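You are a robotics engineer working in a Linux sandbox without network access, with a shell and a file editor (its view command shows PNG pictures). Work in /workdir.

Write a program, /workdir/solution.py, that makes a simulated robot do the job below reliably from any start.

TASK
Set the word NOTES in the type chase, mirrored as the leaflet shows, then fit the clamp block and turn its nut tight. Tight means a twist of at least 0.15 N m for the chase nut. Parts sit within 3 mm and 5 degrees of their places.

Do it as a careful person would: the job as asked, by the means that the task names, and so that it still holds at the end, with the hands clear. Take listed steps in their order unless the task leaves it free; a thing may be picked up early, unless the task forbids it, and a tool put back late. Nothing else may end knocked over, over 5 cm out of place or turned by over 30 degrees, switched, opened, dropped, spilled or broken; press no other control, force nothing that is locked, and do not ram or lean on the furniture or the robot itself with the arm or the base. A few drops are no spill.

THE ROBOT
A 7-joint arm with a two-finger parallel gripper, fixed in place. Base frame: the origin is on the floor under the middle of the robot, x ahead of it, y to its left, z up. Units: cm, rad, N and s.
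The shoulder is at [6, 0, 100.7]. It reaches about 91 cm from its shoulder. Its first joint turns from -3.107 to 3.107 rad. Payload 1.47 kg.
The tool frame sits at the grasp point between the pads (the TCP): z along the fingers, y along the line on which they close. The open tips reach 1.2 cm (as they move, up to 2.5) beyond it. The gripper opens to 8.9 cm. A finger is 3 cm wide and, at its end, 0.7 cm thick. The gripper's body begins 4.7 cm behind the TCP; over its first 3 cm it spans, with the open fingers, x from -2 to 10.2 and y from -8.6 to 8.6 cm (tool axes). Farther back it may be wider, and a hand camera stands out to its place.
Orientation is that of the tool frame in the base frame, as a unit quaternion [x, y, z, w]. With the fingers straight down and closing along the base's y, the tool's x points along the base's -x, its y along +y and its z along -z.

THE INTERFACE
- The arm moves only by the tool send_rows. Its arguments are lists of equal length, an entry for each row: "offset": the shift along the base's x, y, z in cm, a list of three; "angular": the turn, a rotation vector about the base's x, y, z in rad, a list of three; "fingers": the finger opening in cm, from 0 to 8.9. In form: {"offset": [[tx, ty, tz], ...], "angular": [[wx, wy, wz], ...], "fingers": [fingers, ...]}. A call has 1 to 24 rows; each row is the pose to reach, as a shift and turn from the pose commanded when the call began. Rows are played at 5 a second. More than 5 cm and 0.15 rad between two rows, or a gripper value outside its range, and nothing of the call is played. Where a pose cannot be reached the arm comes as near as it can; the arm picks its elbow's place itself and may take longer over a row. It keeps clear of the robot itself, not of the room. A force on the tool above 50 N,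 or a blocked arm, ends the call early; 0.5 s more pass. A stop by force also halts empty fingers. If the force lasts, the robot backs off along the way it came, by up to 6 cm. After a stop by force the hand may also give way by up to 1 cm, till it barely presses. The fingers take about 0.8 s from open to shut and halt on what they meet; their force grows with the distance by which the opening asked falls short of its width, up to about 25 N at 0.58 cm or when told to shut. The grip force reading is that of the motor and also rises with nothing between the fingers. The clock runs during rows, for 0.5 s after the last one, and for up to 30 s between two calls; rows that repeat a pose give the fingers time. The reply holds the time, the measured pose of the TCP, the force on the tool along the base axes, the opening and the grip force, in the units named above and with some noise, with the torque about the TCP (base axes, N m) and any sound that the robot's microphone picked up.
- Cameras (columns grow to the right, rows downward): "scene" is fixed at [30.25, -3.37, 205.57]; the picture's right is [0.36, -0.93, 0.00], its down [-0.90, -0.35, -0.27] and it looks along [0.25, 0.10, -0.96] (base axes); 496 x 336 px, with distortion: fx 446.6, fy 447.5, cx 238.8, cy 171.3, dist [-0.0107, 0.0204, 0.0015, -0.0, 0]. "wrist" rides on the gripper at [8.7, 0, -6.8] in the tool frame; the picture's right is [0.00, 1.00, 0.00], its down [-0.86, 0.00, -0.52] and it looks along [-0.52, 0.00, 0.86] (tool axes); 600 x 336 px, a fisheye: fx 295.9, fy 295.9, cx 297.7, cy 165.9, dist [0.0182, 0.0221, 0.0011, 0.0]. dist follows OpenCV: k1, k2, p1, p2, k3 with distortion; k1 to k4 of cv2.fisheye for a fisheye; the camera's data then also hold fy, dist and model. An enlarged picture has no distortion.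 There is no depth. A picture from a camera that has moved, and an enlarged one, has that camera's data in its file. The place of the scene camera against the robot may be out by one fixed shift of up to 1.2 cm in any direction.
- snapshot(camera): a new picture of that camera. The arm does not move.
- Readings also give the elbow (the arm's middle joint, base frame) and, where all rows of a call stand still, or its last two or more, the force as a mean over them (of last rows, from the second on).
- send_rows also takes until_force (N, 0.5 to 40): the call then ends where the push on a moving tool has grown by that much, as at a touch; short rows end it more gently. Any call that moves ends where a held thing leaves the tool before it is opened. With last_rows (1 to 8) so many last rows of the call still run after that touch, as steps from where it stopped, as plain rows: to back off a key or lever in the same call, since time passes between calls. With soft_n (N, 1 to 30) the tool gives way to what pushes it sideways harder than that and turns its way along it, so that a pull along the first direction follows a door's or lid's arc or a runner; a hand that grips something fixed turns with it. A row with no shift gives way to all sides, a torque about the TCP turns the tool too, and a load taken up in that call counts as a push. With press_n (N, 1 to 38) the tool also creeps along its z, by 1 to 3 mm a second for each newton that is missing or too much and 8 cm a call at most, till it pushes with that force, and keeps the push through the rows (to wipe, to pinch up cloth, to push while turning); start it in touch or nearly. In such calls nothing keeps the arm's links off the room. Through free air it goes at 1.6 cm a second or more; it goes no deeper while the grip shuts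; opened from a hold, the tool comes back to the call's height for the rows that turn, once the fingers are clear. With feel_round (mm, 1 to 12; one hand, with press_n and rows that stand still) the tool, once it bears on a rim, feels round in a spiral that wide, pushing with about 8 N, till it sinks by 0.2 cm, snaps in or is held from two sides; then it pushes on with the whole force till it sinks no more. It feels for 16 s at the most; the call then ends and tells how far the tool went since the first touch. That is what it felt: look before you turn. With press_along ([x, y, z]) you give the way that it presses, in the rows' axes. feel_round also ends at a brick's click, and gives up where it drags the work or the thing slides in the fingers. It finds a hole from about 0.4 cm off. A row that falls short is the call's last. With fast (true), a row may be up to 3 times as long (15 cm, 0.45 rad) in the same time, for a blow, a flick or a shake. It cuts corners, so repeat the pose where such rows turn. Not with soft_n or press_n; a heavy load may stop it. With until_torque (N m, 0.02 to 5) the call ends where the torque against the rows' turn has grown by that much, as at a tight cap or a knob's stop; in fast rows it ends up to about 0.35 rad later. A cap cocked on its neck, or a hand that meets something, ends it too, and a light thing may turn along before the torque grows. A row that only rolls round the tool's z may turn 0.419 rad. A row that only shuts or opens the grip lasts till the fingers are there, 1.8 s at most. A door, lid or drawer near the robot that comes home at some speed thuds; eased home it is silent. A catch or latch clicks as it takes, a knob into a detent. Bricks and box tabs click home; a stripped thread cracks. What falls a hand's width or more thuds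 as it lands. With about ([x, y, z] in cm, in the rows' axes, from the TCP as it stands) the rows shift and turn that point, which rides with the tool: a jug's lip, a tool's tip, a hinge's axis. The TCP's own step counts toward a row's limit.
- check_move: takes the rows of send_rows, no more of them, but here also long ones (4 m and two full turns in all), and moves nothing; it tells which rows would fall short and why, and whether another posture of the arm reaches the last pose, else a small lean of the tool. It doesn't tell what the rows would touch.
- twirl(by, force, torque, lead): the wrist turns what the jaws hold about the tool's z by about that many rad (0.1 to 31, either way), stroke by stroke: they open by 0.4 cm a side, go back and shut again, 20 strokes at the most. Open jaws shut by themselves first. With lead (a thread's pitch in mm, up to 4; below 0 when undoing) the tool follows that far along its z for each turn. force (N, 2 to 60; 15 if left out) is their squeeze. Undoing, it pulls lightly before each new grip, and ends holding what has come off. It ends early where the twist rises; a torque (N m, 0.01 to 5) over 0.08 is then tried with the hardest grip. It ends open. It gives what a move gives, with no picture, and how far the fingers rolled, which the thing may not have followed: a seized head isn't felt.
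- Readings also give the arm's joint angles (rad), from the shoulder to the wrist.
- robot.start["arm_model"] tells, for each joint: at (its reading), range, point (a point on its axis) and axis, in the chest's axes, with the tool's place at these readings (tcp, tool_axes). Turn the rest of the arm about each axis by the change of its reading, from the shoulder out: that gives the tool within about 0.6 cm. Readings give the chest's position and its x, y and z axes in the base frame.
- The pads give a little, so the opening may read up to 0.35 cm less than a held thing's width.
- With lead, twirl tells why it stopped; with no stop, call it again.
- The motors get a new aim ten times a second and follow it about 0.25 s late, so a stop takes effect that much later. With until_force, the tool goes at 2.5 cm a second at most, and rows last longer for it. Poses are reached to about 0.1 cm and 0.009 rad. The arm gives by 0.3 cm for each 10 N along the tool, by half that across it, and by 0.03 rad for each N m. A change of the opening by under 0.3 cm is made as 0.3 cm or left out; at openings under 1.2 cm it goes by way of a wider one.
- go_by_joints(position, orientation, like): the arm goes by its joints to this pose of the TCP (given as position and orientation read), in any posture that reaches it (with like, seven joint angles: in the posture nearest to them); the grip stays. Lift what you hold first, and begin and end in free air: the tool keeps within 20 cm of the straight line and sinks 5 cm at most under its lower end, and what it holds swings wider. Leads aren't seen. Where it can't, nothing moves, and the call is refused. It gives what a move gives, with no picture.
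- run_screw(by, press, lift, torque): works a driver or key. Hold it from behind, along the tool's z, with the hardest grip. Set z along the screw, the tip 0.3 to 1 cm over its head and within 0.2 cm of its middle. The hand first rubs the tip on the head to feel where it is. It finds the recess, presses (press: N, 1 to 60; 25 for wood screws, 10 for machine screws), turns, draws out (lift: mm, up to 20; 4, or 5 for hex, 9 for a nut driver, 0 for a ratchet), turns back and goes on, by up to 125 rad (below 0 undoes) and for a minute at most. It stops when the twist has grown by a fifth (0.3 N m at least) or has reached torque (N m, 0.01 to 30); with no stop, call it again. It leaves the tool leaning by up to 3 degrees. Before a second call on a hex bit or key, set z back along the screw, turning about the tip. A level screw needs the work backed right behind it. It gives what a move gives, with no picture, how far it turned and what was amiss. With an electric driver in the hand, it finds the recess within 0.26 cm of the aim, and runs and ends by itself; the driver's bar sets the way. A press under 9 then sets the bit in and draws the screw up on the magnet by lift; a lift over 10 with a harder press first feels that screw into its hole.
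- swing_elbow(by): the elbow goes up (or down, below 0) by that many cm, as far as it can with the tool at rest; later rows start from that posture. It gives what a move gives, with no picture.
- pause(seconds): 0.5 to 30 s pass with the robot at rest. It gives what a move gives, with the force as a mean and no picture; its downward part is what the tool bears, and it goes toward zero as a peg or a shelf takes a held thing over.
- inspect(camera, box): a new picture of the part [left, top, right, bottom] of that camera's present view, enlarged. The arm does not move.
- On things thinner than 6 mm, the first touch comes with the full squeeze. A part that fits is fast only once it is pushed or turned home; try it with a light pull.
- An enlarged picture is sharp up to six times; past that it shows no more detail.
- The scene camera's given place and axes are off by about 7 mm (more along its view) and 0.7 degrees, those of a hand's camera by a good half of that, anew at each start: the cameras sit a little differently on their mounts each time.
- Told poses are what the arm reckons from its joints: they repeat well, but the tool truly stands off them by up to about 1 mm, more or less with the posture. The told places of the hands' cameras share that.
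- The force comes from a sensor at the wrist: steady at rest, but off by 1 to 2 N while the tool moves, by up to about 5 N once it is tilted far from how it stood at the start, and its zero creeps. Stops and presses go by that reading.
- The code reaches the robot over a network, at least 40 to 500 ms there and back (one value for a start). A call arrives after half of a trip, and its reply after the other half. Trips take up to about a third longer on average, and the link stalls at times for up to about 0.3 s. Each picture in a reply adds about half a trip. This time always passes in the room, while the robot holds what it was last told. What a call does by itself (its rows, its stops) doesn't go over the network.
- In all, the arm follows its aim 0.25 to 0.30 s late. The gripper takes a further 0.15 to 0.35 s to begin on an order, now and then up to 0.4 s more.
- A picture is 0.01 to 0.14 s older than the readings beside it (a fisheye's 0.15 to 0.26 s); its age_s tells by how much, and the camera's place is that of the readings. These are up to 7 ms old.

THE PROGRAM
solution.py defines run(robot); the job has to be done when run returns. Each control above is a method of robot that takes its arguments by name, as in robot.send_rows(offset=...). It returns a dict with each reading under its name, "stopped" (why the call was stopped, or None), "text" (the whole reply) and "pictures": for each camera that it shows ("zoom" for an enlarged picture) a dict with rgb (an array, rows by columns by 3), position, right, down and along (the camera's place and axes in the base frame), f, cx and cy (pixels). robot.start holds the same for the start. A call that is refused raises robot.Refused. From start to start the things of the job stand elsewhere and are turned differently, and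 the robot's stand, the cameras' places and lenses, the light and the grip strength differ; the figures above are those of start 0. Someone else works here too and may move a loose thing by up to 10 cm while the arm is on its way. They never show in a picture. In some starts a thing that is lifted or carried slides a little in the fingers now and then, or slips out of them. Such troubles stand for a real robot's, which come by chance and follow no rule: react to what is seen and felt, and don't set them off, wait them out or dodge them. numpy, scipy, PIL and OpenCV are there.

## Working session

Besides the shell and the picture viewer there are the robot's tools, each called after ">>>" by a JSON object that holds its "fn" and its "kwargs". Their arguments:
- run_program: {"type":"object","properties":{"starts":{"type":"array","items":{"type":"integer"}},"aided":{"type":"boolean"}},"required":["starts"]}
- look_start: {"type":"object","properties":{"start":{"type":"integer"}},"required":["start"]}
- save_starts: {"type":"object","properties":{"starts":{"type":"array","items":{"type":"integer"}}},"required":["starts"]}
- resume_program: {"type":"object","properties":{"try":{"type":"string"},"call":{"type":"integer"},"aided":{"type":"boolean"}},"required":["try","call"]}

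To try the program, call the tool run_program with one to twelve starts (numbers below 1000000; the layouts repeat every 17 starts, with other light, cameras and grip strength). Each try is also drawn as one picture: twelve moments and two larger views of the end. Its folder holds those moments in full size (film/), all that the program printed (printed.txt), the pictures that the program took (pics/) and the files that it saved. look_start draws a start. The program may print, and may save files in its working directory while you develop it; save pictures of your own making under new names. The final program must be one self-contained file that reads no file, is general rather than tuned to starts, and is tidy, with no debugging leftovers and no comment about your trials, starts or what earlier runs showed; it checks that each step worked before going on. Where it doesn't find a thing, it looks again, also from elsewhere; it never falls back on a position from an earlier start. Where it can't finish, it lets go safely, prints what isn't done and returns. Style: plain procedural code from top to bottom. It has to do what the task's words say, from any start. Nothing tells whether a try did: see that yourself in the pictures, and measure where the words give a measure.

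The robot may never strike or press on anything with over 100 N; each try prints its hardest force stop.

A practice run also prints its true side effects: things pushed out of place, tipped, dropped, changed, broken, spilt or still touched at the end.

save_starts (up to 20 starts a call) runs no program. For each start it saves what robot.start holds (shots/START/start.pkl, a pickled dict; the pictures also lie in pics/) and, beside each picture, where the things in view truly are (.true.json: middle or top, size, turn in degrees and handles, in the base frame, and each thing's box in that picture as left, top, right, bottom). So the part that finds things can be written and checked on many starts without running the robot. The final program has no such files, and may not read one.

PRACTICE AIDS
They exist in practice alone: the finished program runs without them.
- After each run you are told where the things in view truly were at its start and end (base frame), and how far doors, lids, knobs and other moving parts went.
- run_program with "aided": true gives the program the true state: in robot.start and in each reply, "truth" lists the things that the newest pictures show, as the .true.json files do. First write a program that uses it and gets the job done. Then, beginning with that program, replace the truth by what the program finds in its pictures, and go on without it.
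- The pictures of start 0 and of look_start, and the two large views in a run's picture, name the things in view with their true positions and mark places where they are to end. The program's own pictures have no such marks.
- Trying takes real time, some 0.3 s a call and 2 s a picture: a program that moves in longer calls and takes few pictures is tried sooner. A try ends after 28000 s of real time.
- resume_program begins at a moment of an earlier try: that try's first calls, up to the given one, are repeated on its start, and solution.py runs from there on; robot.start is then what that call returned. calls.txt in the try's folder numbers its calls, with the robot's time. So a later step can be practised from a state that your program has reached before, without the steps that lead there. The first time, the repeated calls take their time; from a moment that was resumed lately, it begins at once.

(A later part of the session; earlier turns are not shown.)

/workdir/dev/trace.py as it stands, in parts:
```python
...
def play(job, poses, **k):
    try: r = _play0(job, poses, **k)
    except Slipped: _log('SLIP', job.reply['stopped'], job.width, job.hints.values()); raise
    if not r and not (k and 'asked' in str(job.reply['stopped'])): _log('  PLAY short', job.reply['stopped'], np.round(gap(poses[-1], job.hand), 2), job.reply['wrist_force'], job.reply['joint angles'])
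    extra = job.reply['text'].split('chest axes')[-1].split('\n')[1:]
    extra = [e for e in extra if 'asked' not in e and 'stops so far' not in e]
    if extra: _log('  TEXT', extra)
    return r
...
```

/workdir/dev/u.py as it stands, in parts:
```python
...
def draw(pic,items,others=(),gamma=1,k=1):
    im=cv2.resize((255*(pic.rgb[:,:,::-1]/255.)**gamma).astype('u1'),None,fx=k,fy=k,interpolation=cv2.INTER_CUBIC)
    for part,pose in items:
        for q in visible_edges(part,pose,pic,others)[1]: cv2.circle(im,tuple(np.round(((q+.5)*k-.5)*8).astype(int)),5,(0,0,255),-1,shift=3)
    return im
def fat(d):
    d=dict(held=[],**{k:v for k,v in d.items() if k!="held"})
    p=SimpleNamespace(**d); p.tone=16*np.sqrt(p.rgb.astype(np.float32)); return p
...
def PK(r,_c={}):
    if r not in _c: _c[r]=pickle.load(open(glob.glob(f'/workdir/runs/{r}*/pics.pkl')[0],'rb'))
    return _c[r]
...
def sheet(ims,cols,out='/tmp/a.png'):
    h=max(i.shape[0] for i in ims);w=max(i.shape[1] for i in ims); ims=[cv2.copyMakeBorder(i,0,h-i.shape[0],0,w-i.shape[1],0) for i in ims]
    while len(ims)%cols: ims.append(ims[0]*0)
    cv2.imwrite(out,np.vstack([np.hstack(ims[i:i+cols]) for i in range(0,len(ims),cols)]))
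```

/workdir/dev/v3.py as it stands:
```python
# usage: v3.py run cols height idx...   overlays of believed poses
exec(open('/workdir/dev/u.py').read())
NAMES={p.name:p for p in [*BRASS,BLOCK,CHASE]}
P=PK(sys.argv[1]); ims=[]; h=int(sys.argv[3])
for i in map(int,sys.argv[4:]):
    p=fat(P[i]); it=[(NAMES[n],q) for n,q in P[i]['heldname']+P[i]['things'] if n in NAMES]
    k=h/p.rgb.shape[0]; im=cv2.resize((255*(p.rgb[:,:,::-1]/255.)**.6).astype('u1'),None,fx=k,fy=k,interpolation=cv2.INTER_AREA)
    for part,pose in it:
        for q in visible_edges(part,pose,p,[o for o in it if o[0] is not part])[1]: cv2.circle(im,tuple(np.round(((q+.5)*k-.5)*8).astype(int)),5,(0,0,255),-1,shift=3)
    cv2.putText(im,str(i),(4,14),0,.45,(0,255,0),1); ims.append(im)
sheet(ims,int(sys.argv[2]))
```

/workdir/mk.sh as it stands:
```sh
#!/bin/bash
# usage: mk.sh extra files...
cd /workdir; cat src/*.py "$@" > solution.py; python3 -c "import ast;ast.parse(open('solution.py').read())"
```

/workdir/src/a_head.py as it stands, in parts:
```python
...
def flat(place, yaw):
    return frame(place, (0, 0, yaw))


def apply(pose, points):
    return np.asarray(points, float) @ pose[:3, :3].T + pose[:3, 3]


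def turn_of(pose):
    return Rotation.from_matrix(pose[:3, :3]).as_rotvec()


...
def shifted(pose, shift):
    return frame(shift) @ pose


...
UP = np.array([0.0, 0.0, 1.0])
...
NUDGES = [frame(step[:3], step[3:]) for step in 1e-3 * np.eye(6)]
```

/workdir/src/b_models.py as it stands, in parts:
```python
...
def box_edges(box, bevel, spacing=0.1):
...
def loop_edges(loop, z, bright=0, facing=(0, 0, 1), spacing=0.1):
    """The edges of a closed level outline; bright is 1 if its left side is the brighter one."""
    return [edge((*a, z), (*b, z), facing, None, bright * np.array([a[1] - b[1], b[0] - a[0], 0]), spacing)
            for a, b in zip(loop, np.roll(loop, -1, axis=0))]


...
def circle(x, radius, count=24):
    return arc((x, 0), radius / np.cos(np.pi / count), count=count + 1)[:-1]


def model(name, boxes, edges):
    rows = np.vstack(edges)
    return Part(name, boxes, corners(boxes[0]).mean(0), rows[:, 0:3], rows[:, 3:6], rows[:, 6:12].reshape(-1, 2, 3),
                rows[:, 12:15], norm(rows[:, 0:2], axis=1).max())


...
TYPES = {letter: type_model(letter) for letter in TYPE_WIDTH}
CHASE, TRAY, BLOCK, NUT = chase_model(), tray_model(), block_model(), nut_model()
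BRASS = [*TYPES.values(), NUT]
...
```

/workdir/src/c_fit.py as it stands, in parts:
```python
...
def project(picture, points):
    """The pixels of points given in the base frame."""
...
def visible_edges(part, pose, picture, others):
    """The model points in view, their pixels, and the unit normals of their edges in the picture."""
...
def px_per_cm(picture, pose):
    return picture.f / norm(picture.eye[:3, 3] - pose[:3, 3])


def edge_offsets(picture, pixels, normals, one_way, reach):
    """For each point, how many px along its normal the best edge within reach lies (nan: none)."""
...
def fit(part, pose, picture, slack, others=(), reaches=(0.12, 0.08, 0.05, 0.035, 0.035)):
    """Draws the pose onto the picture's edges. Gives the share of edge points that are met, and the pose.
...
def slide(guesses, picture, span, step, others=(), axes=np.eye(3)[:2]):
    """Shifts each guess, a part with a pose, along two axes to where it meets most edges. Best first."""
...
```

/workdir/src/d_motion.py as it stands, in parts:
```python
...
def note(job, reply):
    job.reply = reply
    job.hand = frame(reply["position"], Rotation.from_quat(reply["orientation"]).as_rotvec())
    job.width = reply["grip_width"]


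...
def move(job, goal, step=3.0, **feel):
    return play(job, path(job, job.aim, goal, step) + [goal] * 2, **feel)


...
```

View /tmp/a.png

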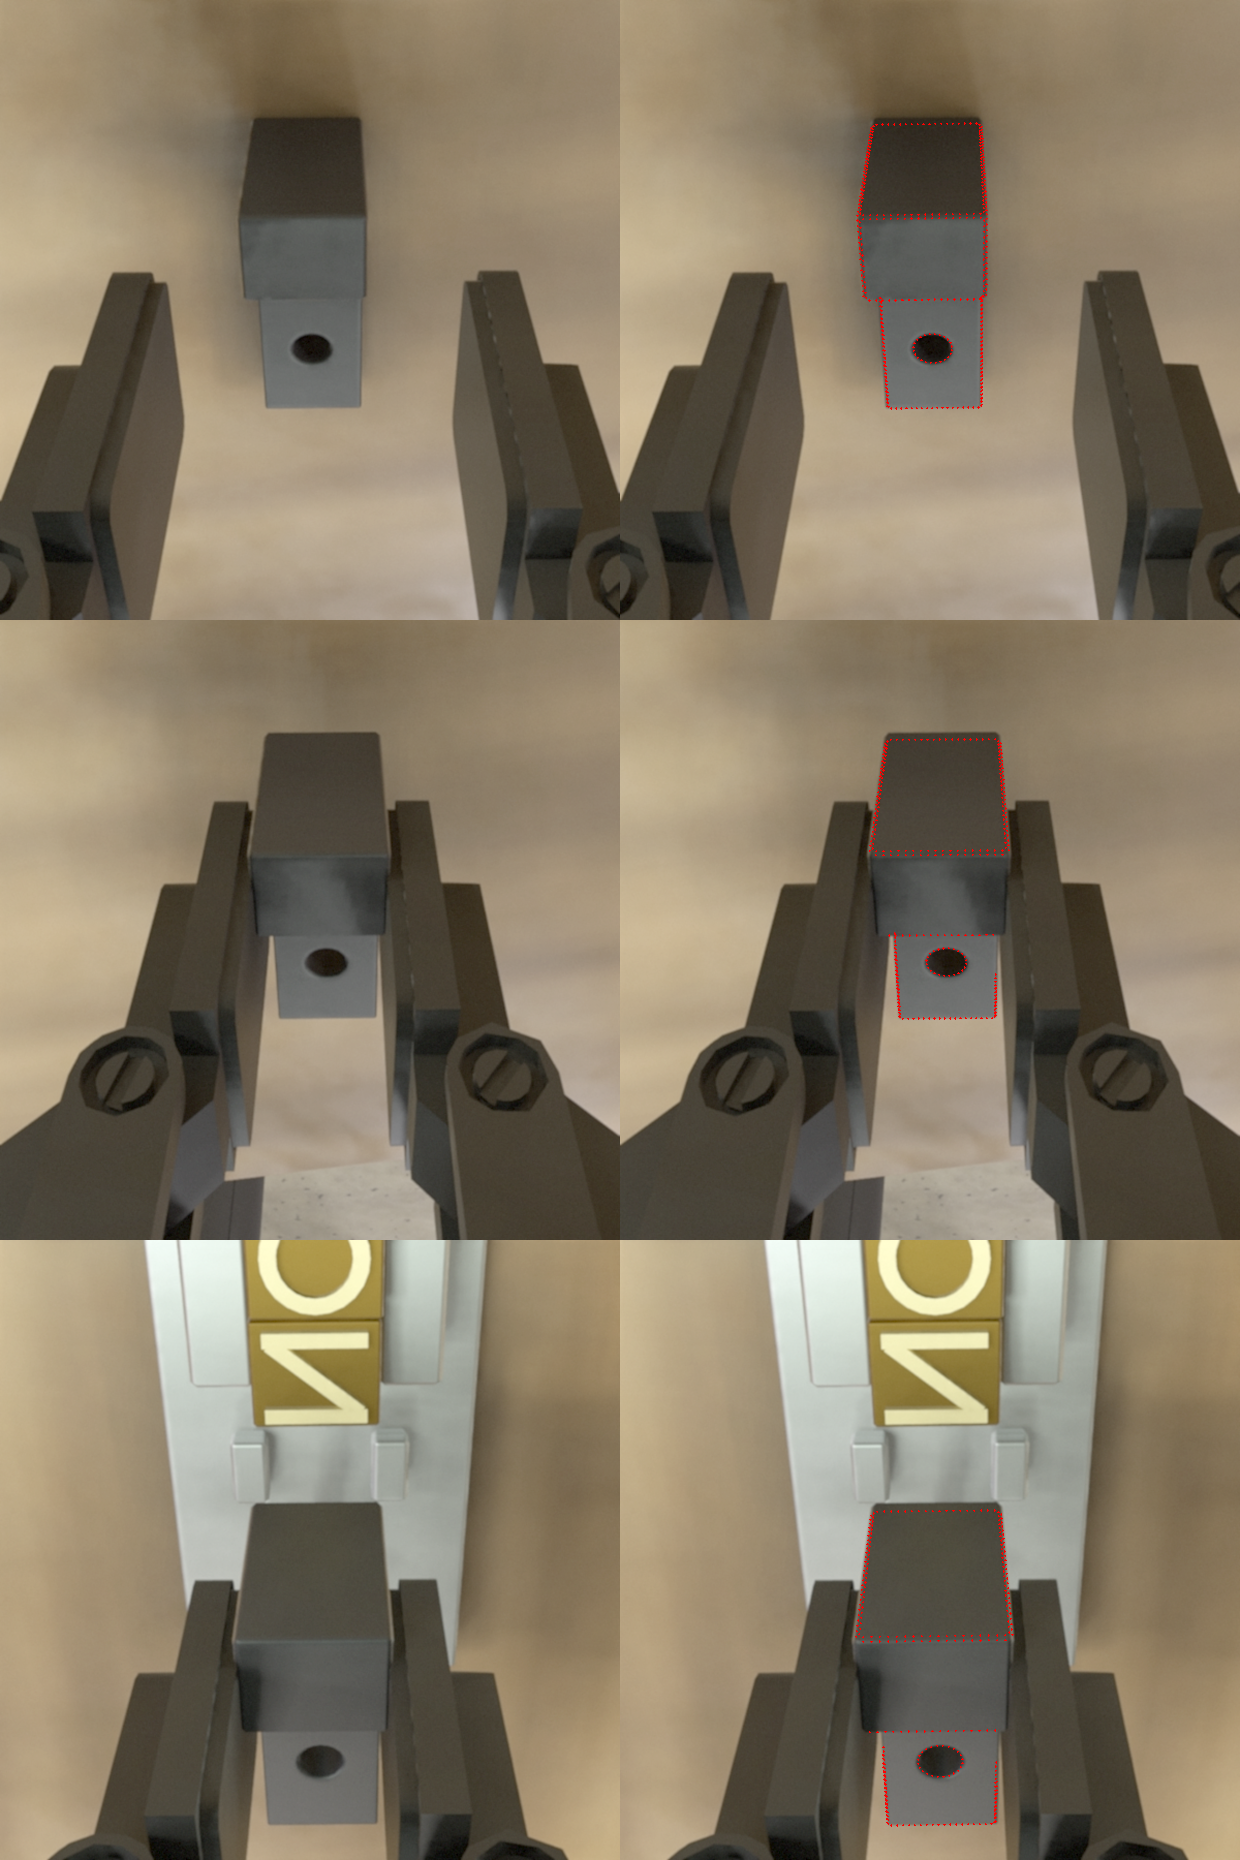

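```bash
cd /workdir && cat > dev/t14.py <<'EOF'
exec(open('/workdir/dev/u.py').read())
NAMES={p.name:p for p in [*BRASS,BLOCK,CHASE]}
for r in ['020_start25','020_start28','020_start29','022_start34','017_start4','017_start8','017_start17']:
    P=PK(r); rows=[]; last=P[-1]['eye'], P[-1]['told']; corr=inv(P[-1]['told'])@P[-1]['eye']
    for i,d in enumerate(P):
        th=[(NAMES[n],q) for n,q in d['things']+d['heldname'] if n in NAMES]
        c=[q for p,q in th if p is CHASE]
        if not c or d['fisheye'] is not None or d['t']>480: continue
        p=fat(d); p.eye=p.told@corr; c=c[0]; oth=[o for o in th if o[0] is not CHASE]
        if norm(p.eye[:3,3]-c[:3,3])>25: continue
        n=len(visible_edges(CHASE,c,p,oth)[0])
        if n<500: continue
        c=slide([(CHASE,c)],p,.5,.06,oth)[0][1]
        s,q=fit(CHASE,c,p,(.5,.5,.5,0,0,.02),oth,(0.2,0.12,0.08,0.05,0.035,0.035))
        if s>.7: rows.append((i,s,q[:3,3],p.eye[:3,2],n))
    A=np.vstack([np.c_[np.eye(3),v] for _,_,_,v,_ in rows]); b=np.concatenate([x for _,_,x,_,_ in rows])
    sol=np.linalg.lstsq(A,b,rcond=None)[0]
    print(r,len(rows),'true pos, delta',sol,'res',(A@sol-b).reshape(-1,3).std(0))
    for i,s,x,v,n in rows[:7]: print('    ',i,'%.2f'%s,x,v,n)
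EOF
python3 dev/t14.py
```

```text
020_start25 13 true pos, delta [70.756 -7.123 73.921 -0.097] res [0.019 0.025 0.025]
     17 0.88 [70.707 -7.1   73.961] [ 0.366 -0.361 -0.858] 1011
     18 0.92 [70.764 -7.093 73.986] [-0.368 -0.356 -0.859] 998
     21 0.85 [70.762 -7.036 74.023] [ 0.   -0.51 -0.86] 637
     22 0.85 [70.748 -7.067 74.038] [ 0.    -0.511 -0.86 ] 705
     25 0.84 [70.773 -7.037 74.021] [-0.009 -0.515 -0.857] 665
     26 0.84 [70.757 -7.091 74.033] [-0.008 -0.516 -0.857] 784
     36 0.89 [70.778 -7.022 74.023] [-0.006 -0.527 -0.85 ] 586
020_start28 12 true pos, delta [51.542 41.597 74.142  0.225] res [0.025 0.016 0.023]
     23 0.79 [51.667 41.586 73.918] [ 0.51   0.012 -0.86 ] 1010
     24 0.76 [51.497 41.488 73.931] [-0.005 -0.51  -0.86 ] 995
     28 0.73 [51.612 41.512 73.973] [ 0.359 -0.37  -0.857] 752
     32 0.74 [51.608 41.517 73.989] [ 0.358 -0.36  -0.861] 785
     35 0.73 [51.667 41.528 73.949] [ 0.373 -0.353 -0.858] 673
     36 0.79 [51.643 41.517 73.941] [ 0.377 -0.35  -0.858] 658
     40 0.80 [51.591 41.544 73.985] [ 0.371 -0.358 -0.857] 574
020_start29 14 true pos, delta [60.816  2.971 73.932 -0.088] res [0.023 0.023 0.036]
     22 0.87 [60.812  2.983 73.994] [ 0.358 -0.347 -0.867] 990
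     23 0.87 [60.866  3.017 74.009] [-0.358 -0.344 -0.868] 996
     39 0.78 [60.795  3.036 74.078] [-0.001 -0.508 -0.861] 646
     40 0.78 [60.814  2.987 74.031] [-0.004 -0.509 -0.861] 749
     43 0.76 [60.825  3.001 74.036] [ 0.004 -0.498 -0.867] 691
     44 0.81 [60.778  2.996 74.051] [ 0.008 -0.483 -0.876] 822
     47 0.75 [60.806  3.042 74.052] [-0.01  -0.491 -0.871] 707
022_start34 14 true pos, delta [65.927 -2.05  73.913 -0.217] res [0.024 0.037 0.056]
     17 0.90 [65.893 -1.992 73.989] [ 0.364 -0.348 -0.864] 995
     18 0.86 [65.967 -1.959 74.037] [-0.362 -0.35  -0.864] 990
     21 0.78 [65.923 -1.939 74.176] [-0.015 -0.503 -0.864] 626
     22 0.81 [65.95  -1.957 74.146] [-0.006 -0.504 -0.864] 702
     25 0.73 [65.916 -1.924 74.109] [-0.003 -0.505 -0.863] 687
     26 0.81 [65.931 -1.952 74.145] [-0.003 -0.506 -0.863] 791
     29 0.74 [65.934 -1.962 74.168] [ 0.027 -0.492 -0.87 ] 680Traceback (most recent call last):
  File "/workdir/dev/t14.py", line 8, in <module>
    if not c or d['fisheye'] is not None or d['t']>480: continue
                                            ~^^^^^
KeyError: 't'
```

```bash
cd /workdir && cat > dev/t15.py <<'EOF'
exec(open('/workdir/dev/u.py').read())
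import re
from scipy.optimize import least_squares
def mk(v):
    face,head,half,H,T,hx,hr,end,half2=v
    hd=(face,face+head,-half,half,0,H); tg=(face+.1,end,-half2,half2,0,T)
    edges=box_edges(hd,.04)+[e[e[:,0]>hd[1]] for e in box_edges(tg,.02)]+loop_edges(circle(hx,hr),T)
    return model('b',[hd,tg],edges)
v=np.array([-3.1,1.6,.945,3.0,.8,1.5,.37,3.1,.945])
obs=[]
for f in glob.glob('/workdir/runs/0[12][027]_*/trace.txt'):
    r=f.split('/')[-2]
    try: P=PK(r)
    except Exception: continue
    corr=inv(P[-1]['told'])@P[-1]['eye']
    for m in re.finditer(r'best_fit p(\d+) clamp block (\S+) \[(.*?)\] \[(.*?)\]',open(f).read()):
        i,s=int(m[1]),float(m[2]); pl=np.array(m[3].split(),float); tn=np.array(m[4].split(),float)
        if s>.7 and abs(tn[0])<1 and pl[2]<74.4:
            p=fat(P[i]); p.eye=p.told@corr; obs.append([r,i,p,flat(pl-.2*UP,np.radians(tn[2]))])
print(len(obs))
for it in range(4):
    B=mk(v); data=[]
    for o in obs:
        r,i,p,q=o; s,q=fit(B,q,p,(.3,.3,.3,0,0,.02)); o[3]=q
        idx,px,nm=visible_edges(B,q,p,()); off=edge_offsets(p,px,nm,B.bright[idx].any(1),max(2,.1*px_per_cm(p,q))); ok=np.isfinite(off)
        idx,px,nm,off=idx[ok],px[ok],nm[ok],off[ok]; pts=B.points[idx]
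        J=[((project(p,apply(q@n,pts))-px)*nm).sum(1)*1e3 for n in (NUDGES[0],NUDGES[1],NUDGES[2],NUDGES[5])]
        K=[]
        for k in range(len(v)):
            w=v.copy(); w[k]+=1e-4; B2=mk(w)
            if len(B2.points)!=len(B.points): w[k]-=2e-4; B2=mk(w)
            K.append(((project(p,apply(q,B2.points[idx]))-px)*nm).sum(1)/(w[k]-v[k]) if len(B2.points)==len(B.points) else 0*off)
        data.append((np.array(J).T,np.array(K).T,off,q[2,3]-74,s))
    n=len(data)
    def res(x):
        out=[]
        for j,(J,K,off,dz,s) in enumerate(data):
            u=x[9+4*j:13+4*j]; out+= [(off-J@u-K@x[:9])*.5,[(dz+u[2])/.1]]
        out.append([(v[0]+x[0]+3.1)*100]); out.append(x[:9]*2)
        return np.concatenate(out)
    sol=least_squares(res,np.zeros(9+4*n),loss='soft_l1',f_scale=.4); v=v+sol.x[:9]
    print('face head half H T hx hr end half2',v,'share',np.mean([d[4] for d in data]),'dz',np.mean([d[3] for d in data]),np.std([d[3] for d in data]))
EOF
time python3 dev/t15.py
```

```text
34
face head half H T hx hr end half2 [-3.1    1.568  0.937  2.981  0.776  1.467  0.368  3.049  0.944] share 0.7480708480049372 dz -0.28243068782850644 0.1343093565395149
face head half H T hx hr end half2 [-3.1    1.554  0.935  2.975  0.769  1.453  0.367  3.031  0.944] share 0.798975410242651 dz -0.13346903430090737 0.14992432238459577
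face head half H T hx hr end half2 [-3.1    1.551  0.935  2.977  0.766  1.454  0.367  3.034  0.946] share 0.8118025028097491 dz -0.04735564082342633 0.1879430128642229
face head half H T hx hr end half2 [-3.1    1.552  0.935  2.976  0.762  1.456  0.367  3.036  0.946] share 0.842949887673117 dz -0.03677934081831952 0.20329607470300573
real	0m20.227s
user	0m25.660s
sys	0m1.665s
```

```bash
cd /workdir && grep -h "best_fit.* nut " runs/02[02]*/trace.txt runs/017*/trace.txt | awk '$5>0.8' | cut -c10-70 | awk '{printf "%s;", $0} END {print ""}' | tr -s ' ' | cut -c1-2500; cat > dev/t13.py <<'EOF'
exec(open('/workdir/dev/u.py').read())
ims=[]
for r,ids in (('022_start28',(89,90)),('022_start34',(47,48,49,50))):
    P=PK(r); print(len(P))
    for i in ids:
        if i>=len(P): continue
        p=fat(P[i]); it=[(NUT,q) for n,q in P[i]['heldname']+P[i]['things'] if n=='nut']
        k=420/p.rgb.shape[1]; ims.append(draw(p,it,gamma=.7,k=k))
sheet(ims,3)
EOF
python3 dev/t13.py
```

```text
best_fit p12 nut 0.98 [ 54.2 -14.48 74.13] [0. 0. 0.];best_fit p53 nut 1.00 [ 54.28 -14.65 74.21] [-0. 0. 0.];best_fit p54 nut 1.00 [ 54.19 -14.42 74.02] [ 0. -0. 2.3];best_fit p22 nut 0.97 [79.36 38.71 73.89] [0. 0. 0.];best_fit p86 nut 0.97 [79.53 38.83 73.97] [0. 0. 0.];best_fit p6 nut 0.99 [ 62. -17.59 73.89] [-0. 0. 0.];best_fit p63 nut 0.99 [ 62.61 -17.63 74.38] [-0. -0. -0.];best_fit p70 nut 1.00 [ 62.42 -17.51 73.98] [0. 0. 4.6];best_fit p12 nut 0.97 [ 54.2 -14.47 74.17] [ 0. 0. -0.];best_fit p22 nut 0.98 [79.44 38.72 73.82] [-0. 0. 0.];best_fit p88 nut 0.97 [79.49 38.82 74.03] [0. 0. 0.];best_fit p89 nut 0.96 [79.56 38.82 74.06] [ 0. -0. 2.3];best_fit p11 nut 1.00 [ 68.15 -15.96 74.12] [ 0. 0. -0.];best_fit p47 nut 1.00 [ 68.12 -15.96 74.03] [ 0. -0. -4.6];best_fit p7 nut 0.98 [ 67.92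 -15.89 73.92] [0. 0. 0.];best_fit p38 nut 0.98 [ 68.13 -16. 74.03] [-0. 0. 0.];best_fit p71 nut 1.00 [ 68.04 -15.89 73.91] [ 0. 0. -2.3];best_fit p74 nut 0.98 [65.72 -6.94 76.28] [ 0. -0. -90.4];best_fit p77 nut 0.91 [65.72 -6.97 75.59] [ -0. 0. -90.8];best_fit p13 nut 0.98 [ 54.22 -14.5 74.1 ] [ 0. -0. 0.];best_fit p21 nut 0.97 [79.34 38.72 73.97] [0. 0. 0.];best_fit p6 nut 0.99 [ 62.02 -17.51 73.97] [0. 0. 0.];best_fit p40 nut 0.99 [ 62.46 -17.55 74.17] [-0. 0. -0.];best_fit p48 nut 0.99 [ 62.5 -17.5 74.11] [ 0. -0. -0.];best_fit p58 nut 0.99 [ 62.44 -17.54 74.05] [-0. 0. -0.];best_fit p66 nut 1.00 [ 62.45 -17.59 74.07] [-0. 0. -0.];best_fit p7 nut 0.97 [ 57.75 -13.28 74.13] [-0. 0. 0.];best_fit p42 nut 1.00 [ 57.94 -13.32 73.97] [0. 0. 4.6];best_fit p45 nut 1.00 [ 70.8 -17.01 76.33] [ 0. 0. -90.];best_fit p48 nut 0.91 [ 70.72 -17.03 75.66] [ -0. 0. -90;best_fit p13 nut 0.97 [ 54.26 -14.34 74.04] [0. 0. 0.];best_fit p48 nut 0.99 [ 54.31 -14.49 74.11] [-0. 0. -0.];best_fit p59 nut 1.00 [ 54.25 -14.4 73.96] [0. 0. 2.3];best_fit p62 nut 0.99 [ 70.8 -11.93 76.32] [ 0. -0. -90.];best_fit p65 nut 0.97 [ 70.7 -11.92 75.71] [ 0. 0. -90;
91
55
```

View /tmp/a.png

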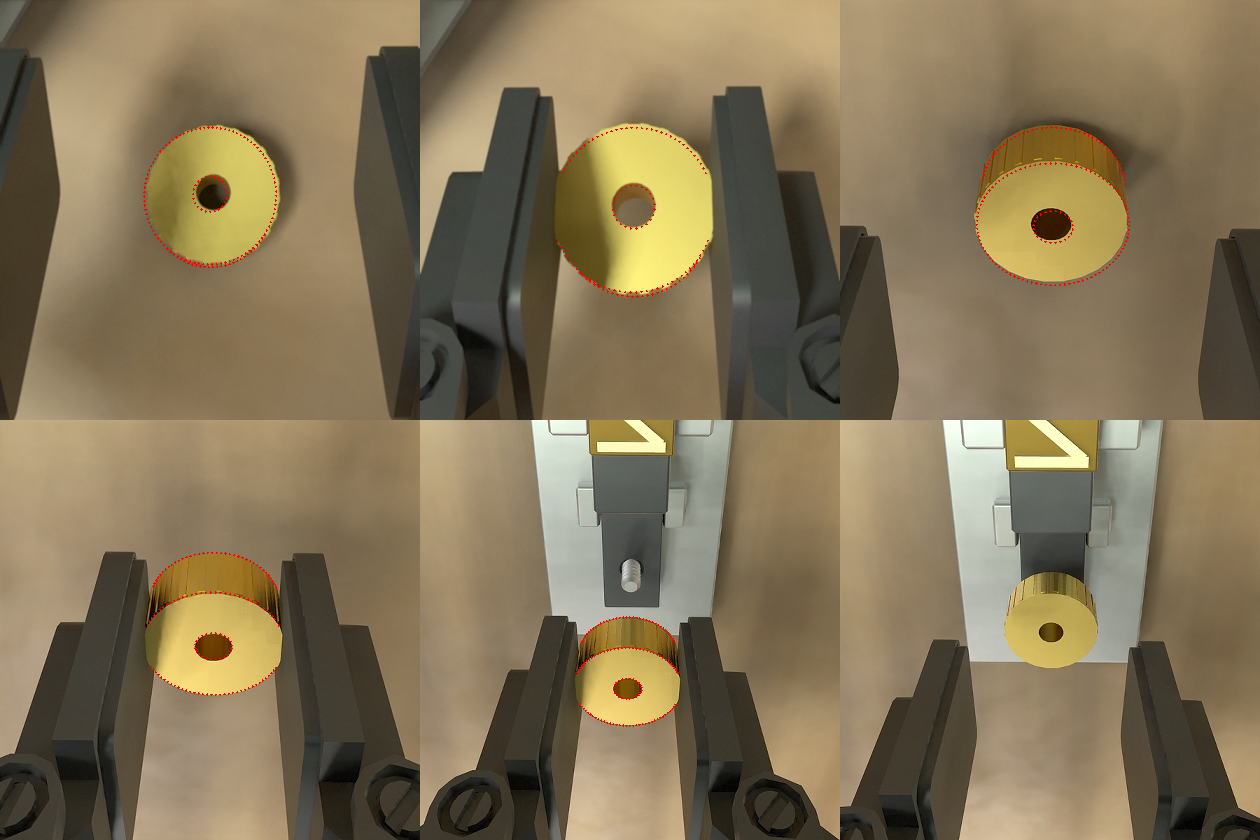

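```bash
cd /workdir && grep -n "nut\|block\|felt\|insert" runs/022_start34/trace.txt | tail -12 | cut -c1-150; awk '$2>285 && $2<320' runs/022_start34/calls.txt | tr '\n' ';'; cat > dev/x4.py <<'EOF'

def run(robot):
    np.set_printoptions(precision=2, suppress=True, linewidth=200)
    job = SimpleNamespace(robot=robot, opening=0, held=None, places={}, seated={}, shoulder=np.array([6, 0, 100.7]), table=74, leaflet=None)
    note(job, robot.pause(seconds=.5)); job.aim = job.hand; top = job.aim
    chase = flat((51.58, 41.55, 73.94), np.radians(-45.1)); R = chase[:3, :3]
    top = shifted(top, R @ (-.77, 0, .2))
    def sh(s): print(s, job.reply['t'], R.T @ (job.hand[:3, 3] - top[:3, 3]), 'F', R.T @ job.reply['wrist_force'], np.degrees(R.T @ turn_of(job.hand @ inv(top))), (job.reply['stopped'] or '')[17:70])
    at = lambda x, y, z: shifted(top, R @ (x, y, z))
    def back():
        job.aim = job.hand; move(job, shifted(job.hand, (top[2, 3] - job.hand[2, 3] + .1) * UP), .3)
    back()
    for x, y in ((0, 0), (.3, 0), (0, .3), (.25, -.25), (-.1, -.3), (.45, 0)):
        move(job, at(x, y, 0.1), .3)
        move(job, at(x, y, -2.6), 0.12, until_force=4); sh('xy %.2f %.2f' % (x, y))
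        if job.hand[2, 3] > top[2, 3] - 1.8:
            play(job, [job.aim] * 3, press_n=6, feel_round=4); sh('  feel')
        back()
EOF
./mk.sh dev/x4.py
```

```text
85: 261.3 pick clamp block True 1.94
89: 278.5   felt [-0.  0.  0.] [-0.3, -0.9, -0.6]
90: 284.1 insert True [-0.06 -0.01  0.18]
92: 287.4   seat p46 clamp block [0.92] [ 0.06 -0.   -0.  ] [-0.   0.   0.2]
93: 287.4 seated clamp block [ 0.06 -0.   -0.  ] [-0.   0.   0.2]
94: 291.9   best_fit p47 nut 1.00 [ 68.12 -15.96  74.03] [ 0.  -0.  -4.6]
95: 300.0 pick nut True 2.47
99: 309.3 insert True [-0.01 -0.02  0.04]
101: 312.6   seat p50 nut [0.99] [ 0.01 -0.02  0.01] [ 0.  0. -0.]
102: 312.6 seated nut [ 0.01 -0.02  0.01] [ 0.  0. -0.]
112: 542.9   seat p53 clamp block [0.9] [ 0.01 -0.   -0.  ] [-0.   0.   0.5]
113: 542.9   seat p53 nut [0.98] [ 0.06 -0.02 -0.73] [ 0.  0. -0.]
159 285.7 s send_rows;160 287.4 s send_rows;161 287.5 s inspect;162 290.0 s send_rows;163 291.9 s send_rows;164 292.0 s inspect;165 294.3 s send_rows;166 296.7 s send_rows;167 298.4 s send_rows;168 300.0 s send_rows;169 300.1 s inspect;170 302.7 s send_rows;171 302.8 s inspect;172 306.1 s send_rows;173 307.3 s send_rows;174 309.3 s send_rows;175 310.9 s send_rows;176 312.6 s send_rows;177 312.7 s inspect;178 314.3 s send_rows;179 316.9 s send_rows;180 318.5 s send_rows;
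```

>>> {"fn": "resume_program", "kwargs": {"try": "022_start28", "call": 258}}

```text
start 28: the program ran to its end; ended at 597 s after 25 calls; force stops 0; side effects: chase clamp is still touched; picture: runs/027_start28/film.png
truly, at the start (base frame, cm): letter s type middle [35.9, 55.1, 75.7], turned -53.0 degrees; letter e type middle [23.1, 61.1, 75.7], turned -53.0 degrees; letter t type middle [29.9, 63.1, 75.7], turned -53.0 degrees; letter o type middle [29.1, 53.1, 75.7], turned -53.0 degrees; letter n type middle [32.1, 49.1, 75.7], turned -53.0 degrees; clamp block middle [58.4, 21.8, 75.5], turned -146.0 degrees; chase nut middle [79.4, 38.8, 74.7], turned -118.0 degrees; letter m type middle [26.1, 57.1, 75.7], turned -53.0 degrees; type tray middle [30.3, 57.1, 74.5], turned -53.0 degrees; letter h type middle [32.9, 59.1, 75.7], turned -53.0 degrees
truly, at the end (base frame, cm): letter s type middle [46.6, 46.4, 77.6], turned -45.0 degrees; letter e type middle [47.6, 45.5, 77.6], turned -45.0 degrees; letter t type middle [48.6, 44.5, 77.6], turned -45.0 degrees; letter o type middle [49.8, 43.3, 77.6], turned -45.0 degrees; letter n type middle [51.1, 42.0, 77.6], turned -45.0 degrees; clamp block middle [53.8, 38.5, 78.7], turned -47.0 degrees; chase nut middle [79.4, 38.8, 74.7], turned -118.0 degrees; type chase middle [51.5, 41.6, 75.8], turned -45.0 degrees; leaflet middle [64.8, 61.5, 87.3], turned -48.0 degrees; letter h type middle [32.9, 59.1, 75.7], turned -53.0 degrees; type tray middle [30.3, 57.1, 74.5], turned -53.0 degrees; letter m type middle [26.1, 57.1, 75.7], turned -53.0 degrees
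xy 0.00 0.00 480.3 [ 0.01  0.02 -2.07] F [-0.71 -0.14  0.4 ] [-0.09  0.21  0.  ] : the force on the tool changed by as much as was ask
xy 0.30 0.00 486.1 [ 0.35 -0.04 -0.21] F [-0.35  0.07  0.7 ] [-0.15  0.06 -0.  ]  the force on the tool changed by as much as was aske
  feel 503.3 [ 0.2  -0.38 -0.78] F [ 0.5  -1.48  5.9 ] [ 0.09 -0.21 -1.23] 
xy 0.00 0.30 509.0 [ 0.02  0.24 -0.83] F [ 0.28 -0.28  0.8 ] [-0.26  0.02  0.25]  the force on the tool changed by as much as was aske
  feel 526.2 [ 0.03  0.38 -0.86] F [ 3.12 -2.4   5.2 ] [-0.11 -0.05  0.77] 
xy 0.25 -0.25 532.2 [ 0.02 -0.27 -0.84] F [ 0.85 -0.14  0.9 ] [-0.15  0.06 -0.11]  the force on the tool changed by as much as was aske
  feel 549.5 [ 0.05 -0.17 -0.86] F [-1.7   1.13  3.9 ] [ 0.38  0.28 -0.46] 
xy -0.10 -0.30 555.1 [ 0.14 -0.42 -0.86] F [-0.14 -0.14  0.9 ] [-0.45  0.19 -0.11]  the force on the tool changed by as much as was aske
  feel 572.3 [ 0.04 -0.69 -0.89] F [ 0.64 -1.34  5.1 ] [-0.27 -0.24 -0.62] 
xy 0.45 0.00 578.2 [ 0.4   0.03 -0.8 ] F [ 0.14 -0.57  0.5 ] [-0.36 -0.03 -0.11]  the force on the tool changed by as much as was aske
  feel 595.4 [ 0.33 -0.4  -0.83] F [ 0.   -0.28  6.4 ] [ 0.09 -0.21 -1.23]
```

```bash
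cd /workdir && cat > dev/x4.py <<'EOF'

def run(robot):
    np.set_printoptions(precision=2, suppress=True, linewidth=200)
    job = SimpleNamespace(robot=robot, opening=0, held=None, places={}, seated={}, shoulder=np.array([6, 0, 100.7]), table=74, leaflet=None)
    note(job, robot.pause(seconds=.5)); job.aim = job.hand; top = job.aim
    chase = flat((65.92, -1.99, 74.03), np.radians(-89.8)); R = chase[:3, :3]
    def sh(s): print(s, job.reply['t'], R.T @ (job.hand[:3, 3] - top[:3, 3]), 'F', R.T @ job.reply['wrist_force'], np.degrees(R.T @ turn_of(job.hand @ inv(top))), (job.reply['stopped'] or '')[17:70])
    at = lambda x, y, z: shifted(top, R @ (x, y, z))
    def back():
        job.aim = job.hand; move(job, shifted(job.hand, (top[2, 3] - job.hand[2, 3] + .1) * UP), .3)
    for x, y in ((0, 0), (.1, 0), (-.1, 0), (0, .15), (0, -.15), (.3, 0), (0, .3), (-.25, -.25), (0, 0)):
        move(job, at(x, y, 0.1), .3)
        move(job, at(x, y, -1.6), 0.12, until_force=4); sh('xy %.2f %.2f' % (x, y))
        if job.hand[2, 3] > top[2, 3] - .55:
            play(job, [job.aim] * 3, press_n=5, feel_round=4); sh('  feel')
        back()
EOF
./mk.sh dev/x4.py
```

```text
(no output)
```

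>>> {"fn": "resume_program", "kwargs": {"try": "022_start34", "call": 172}}

```text
start 34: the program ran to its end; ended at 392 s after 33 calls; force stops 0; side effects: chase nut is still touched; picture: runs/028_start34/film.png
truly, at the start (base frame, cm): letter s type middle [73.6, 22.7, 75.7], turned -77.0 degrees; letter e type middle [64.5, 33.5, 75.7], turned -77.0 degrees; letter t type middle [71.4, 32.5, 75.7], turned -77.0 degrees; letter o type middle [66.6, 23.7, 75.7], turned -77.0 degrees; letter n type middle [67.7, 18.9, 75.7], turned -77.0 degrees; clamp block middle [75.7, -20.6, 75.5], turned 28.0 degrees; chase nut middle [68.0, -15.9, 74.7], turned 85.0 degrees
truly, at the end (base frame, cm): letter s type middle [65.7, 5.0, 77.6], turned -94.0 degrees; letter e type middle [65.7, 3.7, 77.6], turned -94.0 degrees; letter t type middle [65.6, 2.2, 77.6], turned -94.0 degrees; letter o type middle [65.4, 0.5, 77.6], turned -94.0 degrees; letter n type middle [65.3, -1.3, 77.6], turned -94.0 degrees; clamp block middle [65.0, -5.4, 76.5], turned -93.0 degrees; chase nut middle [65.8, -7.2, 77.9], turned 68.0 degrees; type chase middle [65.2, -1.9, 75.8], turned -94.0 degrees; leaflet middle [93.2, 0.1, 87.3], turned -91.0 degrees; type tray middle [69.3, 26.9, 74.5], turned -77.0 degrees; letter h type middle [72.5, 27.6, 75.7], turned -77.0 degrees; letter m type middle [65.5, 28.6, 75.7], turned -77.0 degrees
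xy 0.00 0.00 310.6 [-0.01 -0.01 -0.64] F [-0.8 -0.5 -0.1] [-0.  0. -0.]  the force on the tool changed by as much as was aske
xy 0.10 0.00 315.4 [ 0.12  0.01 -0.13] F [-0.3 -0.3  0.3] [-0.  0. -0.]  the force on the tool changed by as much as was aske
  feel 320.1 [-0.16 -0.24 -0.62] F [0.4 0.3 0.2] [-0.24 -0.41  0.16]  it sank and bears again, or is held from two sides; 
xy -0.10 0.00 324.8 [-0.11  0.05 -0.14] F [-0.5  0.4  0.2] [-0.   -0.    0.16]  the force on the tool changed by as much as was aske
  feel 332.0 [-0.24 -0.42 -0.65] F [ 0.4 -0.1  0.7] [-0.32 -0.32 -0.  ]  it sank and bears again, or is held from two sides; 
xy 0.00 0.15 337.2 [-0.03  0.22 -0.12] F [-0.3 -0.4  0.4] [-0.16  0.16  0.  ]  the force on the tool changed by as much as was aske
  feel 347.7 [-0.06  0.9  -0.65] F [-0.3  0.6  1.1] [-0.16  0.32  0.81]  it sank and bears again, or is held from two sides; 
xy 0.00 -0.15 353.0 [ 0.01 -0.09 -0.16] F [-0.6 -0.4  0.5] [ 0.24  0.08 -0.16]  the force on the tool changed by as much as was aske
  feel 360.4 [-0.26 -0.57 -0.66] F [-0.  -0.3  0.3] [-0.24 -0.08 -0.16]  it sank and bears again, or is held from two sides; 
xy 0.30 0.00 366.2 [ 0.31  0.03 -0.55] F [-0.4 -0.3  0.4] [-0.32 -0.16 -0.  ] : the force on the tool changed by as much as was ask
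xy 0.00 0.30 371.7 [-0.05  0.35 -0.55] F [-0.6 -0.3  0.4] [ 0.32  0.16 -0.16]  the force on the tool changed by as much as was aske
xy -0.25 -0.25 376.8 [-0.17 -0.25 -0.15] F [0.  0.  0.4] [-0.32 -0.16  0.32]  the force on the tool changed by as much as was aske
  feel 384.1 [-0.38 -0.78 -0.68] F [ 0.6 -0.3  0.4] [-0.32 -0.32  0.24]  it sank and bears again, or is held from two sides; 
xy 0.00 0.00 390.0 [ 0.    0.04 -0.55] F [-0.4  0.   0.7] [-0.16  0.16  0.32] : the force on the tool changed by as much as was ask
```

```bash
cd /workdir && cat > dev/t16.py <<'EOF'
exec(open('/workdir/dev/u.py').read())
NAMES={p.name:p for p in [*BRASS,BLOCK,CHASE]}
for r in ['020_start25','020_start28','020_start29','022_start34','017_start4','017_start8','017_start17']:
    P=PK(r); corr=inv(P[-1]['told'])@P[-1]['eye']; tray=[]; rel=[]; pts={}
    for i,d in enumerate(P):
        th=[(NAMES[n],q) for n,q in d['things']+d['heldname'] if n in NAMES]
        c=[q for p,q in th if p is CHASE]
        if not c or d['fisheye'] is not None or i>60: continue
        p=fat(d); p.eye=p.told@corr; c=c[0]
        for part,q in th:
            if part not in TYPES.values() or part.name in dict(d['heldname']) or norm(p.eye[:3,3]-q[:3,3])>23: continue
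            oth=[o for o in th if o[0] is not part]
            if len(visible_edges(part,q,p,oth)[0])<120: continue
            q=slide([(part,q)],p,.4,.06,oth)[0][1]
            s,q=fit(part,q,p,(1,1,1,0,0,.02),oth,(0.12,0.08,0.05,0.035,0.035,.035))
            if s<.8: continue
            if q[2,3]<75.5: tray.append(q[2,3]-74.5)
            else:
                oc=[o for o in th if o[0] is not CHASE]; s2,c2=fit(CHASE,c,p,(.5,.5,.5,0,0,.02),oc)
                if s2>.7: rel.append((q[2,3]-76.4,q[2,3]-c2[2,3],c2[2,3]-74))
    print(r,'tray dz %.2f +- %.2f n %d'%(np.mean(tray),np.std(tray),len(tray)),'in chase dz, rel, chase dz',np.mean(rel,0),np.std(rel,0),len(rel))
EOF
python3 dev/t16.py; python3 dev/v3.py 022_start34 2 480 17 18
```

```text
020_start25 tray dz -0.11 +- 0.14 n 8 in chase dz, rel, chase dz [-0.051  2.354 -0.006] [0.151 0.147 0.028] 53
020_start28 tray dz -0.11 +- 0.04 n 8 in chase dz, rel, chase dz [-0.11  2.33 -0.04] [0.23  0.21  0.034] 36
020_start29 tray dz -0.05 +- 0.04 n 9 in chase dz, rel, chase dz [-0.047  2.362 -0.009] [0.093 0.098 0.039] 37
022_start34 tray dz 0.04 +- 0.06 n 8 in chase dz, rel, chase dz [0.015 2.334 0.08 ] [0.112 0.093 0.062] 59
017_start4 tray dz -0.06 +- 0.04 n 8 in chase dz, rel, chase dz [0.03  2.402 0.028] [0.146 0.141 0.011] 24
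017_start8 tray dz -0.12 +- 0.16 n 8 in chase dz, rel, chase dz [0.015 2.38  0.035] [0.11  0.106 0.022] 20
017_start17 tray dz -0.18 +- 0.19 n 11 in chase dz, rel, chase dz [ 0.022  2.455 -0.033] [0.09  0.088 0.026] 10
```

View /tmp/a.png

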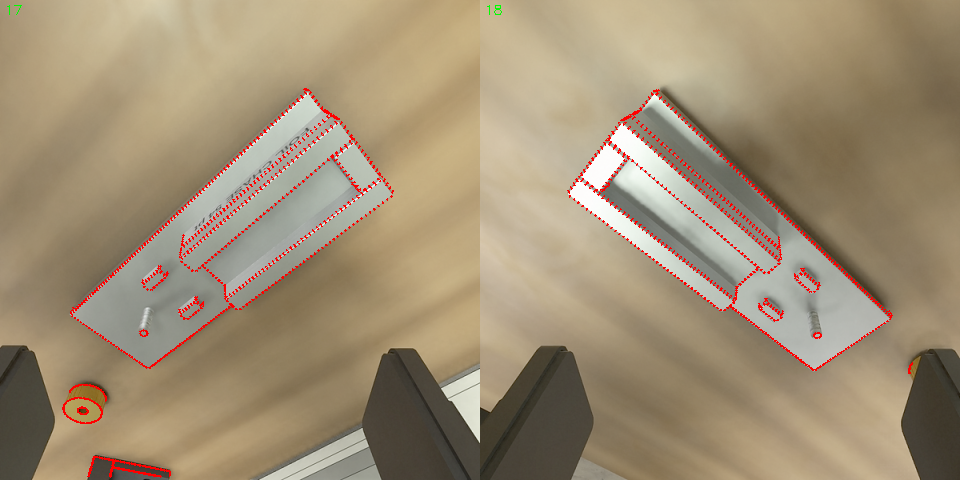

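```bash
cd /workdir && grep -H "twist\|pick nut" runs/0[12][0-9]_*/trace.txt | cut -c1-150; cut -c1-200 runs/021_start25/printed.txt | head -40
```

```text
runs/015_start2/trace.txt: 343.1 pick nut True 2.32
runs/016_start20/trace.txt: 340.1 pick nut True 2.31
runs/016_start21/trace.txt: 338.5 pick nut True 2.43
runs/016_start25/trace.txt: 310.5 pick nut True 2.48
runs/016_start29/trace.txt: 411.5 pick nut True 2.32
runs/017_start17/trace.txt: 460.8 pick nut True 2.48
runs/017_start17/trace.txt:1150.3 twist 0.1975 0.02/3.00 0.18/2.35 0.17/2.35 0.19/2.39 0.14/2.39 0.15/2.39 0.18/2.44 0.14/2.44 0.14/2.44 0.11/2.48 0.1
runs/017_start4/trace.txt: 269.9 pick nut True 2.44
runs/017_start4/trace.txt: 604.9 twist 0.18500000000000003 -0.01/3.04 0.04/2.31 0.07/2.31 0.10/2.31 0.08/2.31 0.13/2.31 0.08/2.31 0.12/2.31 0.11/2.31 
runs/017_start8/trace.txt: 405.6 pick nut True 2.49
runs/017_start8/trace.txt: 808.3 twist 0.19499999999999998 0.02/3.03 0.06/2.31 0.08/2.31 0.06/2.31 0.10/2.31 0.12/2.31 0.12/2.31 0.14/2.31 0.19/2.31 0
runs/020_start25/trace.txt: 382.0 pick nut True 2.48
runs/020_start25/trace.txt: 664.6 twist 0.155 turns 6.11 -0.02/2.96 0.05/2.31 0.04/2.31 0.10/2.31 0.09/2.31 0.12/2.31 0.12/2.31 0.14/2.31 0.12/2.37 0.
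runs/020_start25/trace.txt: 698.8 twist 0.120 turns 6.13 -0.02/3.00 0.10/2.41 0.10/2.44 0.10/2.44 0.09/2.48
runs/020_start25/trace.txt: 792.6 twist 0.143 turns 6.23 -0.02/3.00 0.08/2.48 0.03/2.48 0.02/2.48 0.02/2.48 -0.00/2.48 -0.02/2.48 -0.04/2.48 -0.06/2.4
runs/020_start25/trace.txt: 821.5 twist 0.118 turns 6.25 -0.02/3.00 0.10/2.41 0.09/2.41 0.09/2.44
runs/020_start25/trace.txt: 916.0 twist 0.112 turns 6.35 -0.02/2.96 0.08/2.44 0.05/2.48 0.06/2.48 0.03/2.48 0.03/2.48 0.00/2.48 0.02/2.48 -0.03/2.48 -
runs/020_start25/trace.txt: 945.5 twist 0.153 turns 6.37 -0.02/2.96 0.13/2.37 0.13/2.37 0.13/2.41
runs/020_start29/trace.txt: 366.5 pick nut True 2.32
runs/020_start29/trace.txt: 643.1 twist 0.178 turns 6.06 0.00/2.97 0.06/2.32 0.11/2.32 0.07/2.32 0.09/2.32 0.07/2.32 0.13/2.32 0.15/2.32 0.15/2.35 0.1
runs/022_start28/trace.txt: 660.1 pick nut True 2.48
runs/022_start34/trace.txt: 300.0 pick nut True 2.47
runs/022_start34/trace.txt: 524.2 twist 0.250 turns 6.02 0.24/2.47
start roll 0 M 0.00 w 2.96 0.1 [0.0, 0.4, -0.7] nut (-94.0, -91.0) 
shut roll 0 M -0.01 w 2.31 20.9 [-2.4, 0.0, 0.0] nut (-94.0, -91.0) 
step roll 4 M 0.01 w 2.31 21.1 [-1.6, -1.5, -0.4] nut (-98.0, -91.0) 
step roll 8 M 0.02 w 2.31 21.2 [-1.8, -1.6, -0.5] nut (-102.0, -91.0) 
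step roll 12 M 0.02 w 2.31 20.5 [-2.0, -2.2, -0.4] nut (-106.0, -91.0) 
step roll 16 M 0.02 w 2.31 20.8 [-1.5, -1.5, -0.3] nut (-110.0, -91.0) 
step roll 20 M 0.03 w 2.31 21.2 [-1.4, -1.7, -0.3] nut (-114.0, -91.0) 
step roll 24 M 0.08 w 2.31 21.5 [-0.9, -1.3, -0.3] nut (-118.0, -91.0) 
 loosened roll -14 M -0.01 w 2.44 21.3 [-4.0, 1.1, 0.1] nut (-92.0, -90.0) 
 zero roll 0 M 0.01 w 2.31 21.0 [1.1, -2.0, -0.5] nut (-95.0, -90.0) 
cont 0.03 0.2 roll 33 M -0.16 w 2.31 20.5 [-0.1, -0.9, -0.4] nut (-127.0, -90.0) stopped in row 21: the torque grew by the amount a
  later roll 33 M -0.08 w 2.31 20.9 [-1.4, 0.0, 0.7] nut (-126.0, -90.0) 
 loosened roll -14 M -0.11 w 2.31 20.9 [-2.0, -0.8, -0.5] nut (-124.0, -90.0) 
 zero roll -1 M 0.29 w 2.37 21.0 [-2.5, -1.9, -0.6] nut (-135.0, -90.0) 
cont 0.1 0.2 roll 45 M 0.25 w 2.37 20.8 [-2.1, 1.4, -0.4] nut (-136.0, -90.0) 
  later roll 45 M 0.16 w 2.37 20.9 [-2.8, 2.1, 0.0] nut (-136.0, -90.0) 
 loosened roll -14 M -0.13 w 2.37 19.9 [-3.2, 0.9, 0.1] nut (-127.0, -90.0) 
 zero roll -1 M 0.27 w 2.37 21.9 [-2.0, -1.5, -0.5] nut (-135.0, -90.0) 
cont 0.2 0.2 roll 45 M 0.28 w 2.37 20.8 [-2.7, 1.4, 0.0] nut (-135.0, -90.0) 
  later roll 45 M 0.17 w 2.37 20.9 [-3.0, 2.6, -0.1] nut (-135.0, -90.0) 
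 loosened roll -14 M -0.17 w 2.31 20.1 [-2.0, -1.1, -0.5] nut (-126.0, -90.0) 
 zero roll -1 M 0.28 w 2.37 21.1 [-2.2, -1.8, -0.5] nut (-135.0, -90.0) 
cont 0.1 0.3 roll 45 M 0.28 w 2.37 20.8 [-2.7, 0.9, -0.1] nut (-136.0, -90.0) 
  later roll 45 M 0.12 w 2.37 21.1 [-1.5, 1.5, -0.4] nut (-136.0, -90.0) 
 loosened roll -14 M -0.19 w 2.44 20.7 [-1.1, -0.6, -0.6] nut (-135.0, -90.0) 
 zero roll -1 M 0.25 w 2.37 21.6 [-0.2, -2.6, -0.4] nut (-135.0, -90.0) 
twirl roll 39 M -0.01 w 3.56 0.1 [0.2, 0.4, -0.4] nut (-136.0, -90.0) 
s rolled: 0.698
strokes: 1
```

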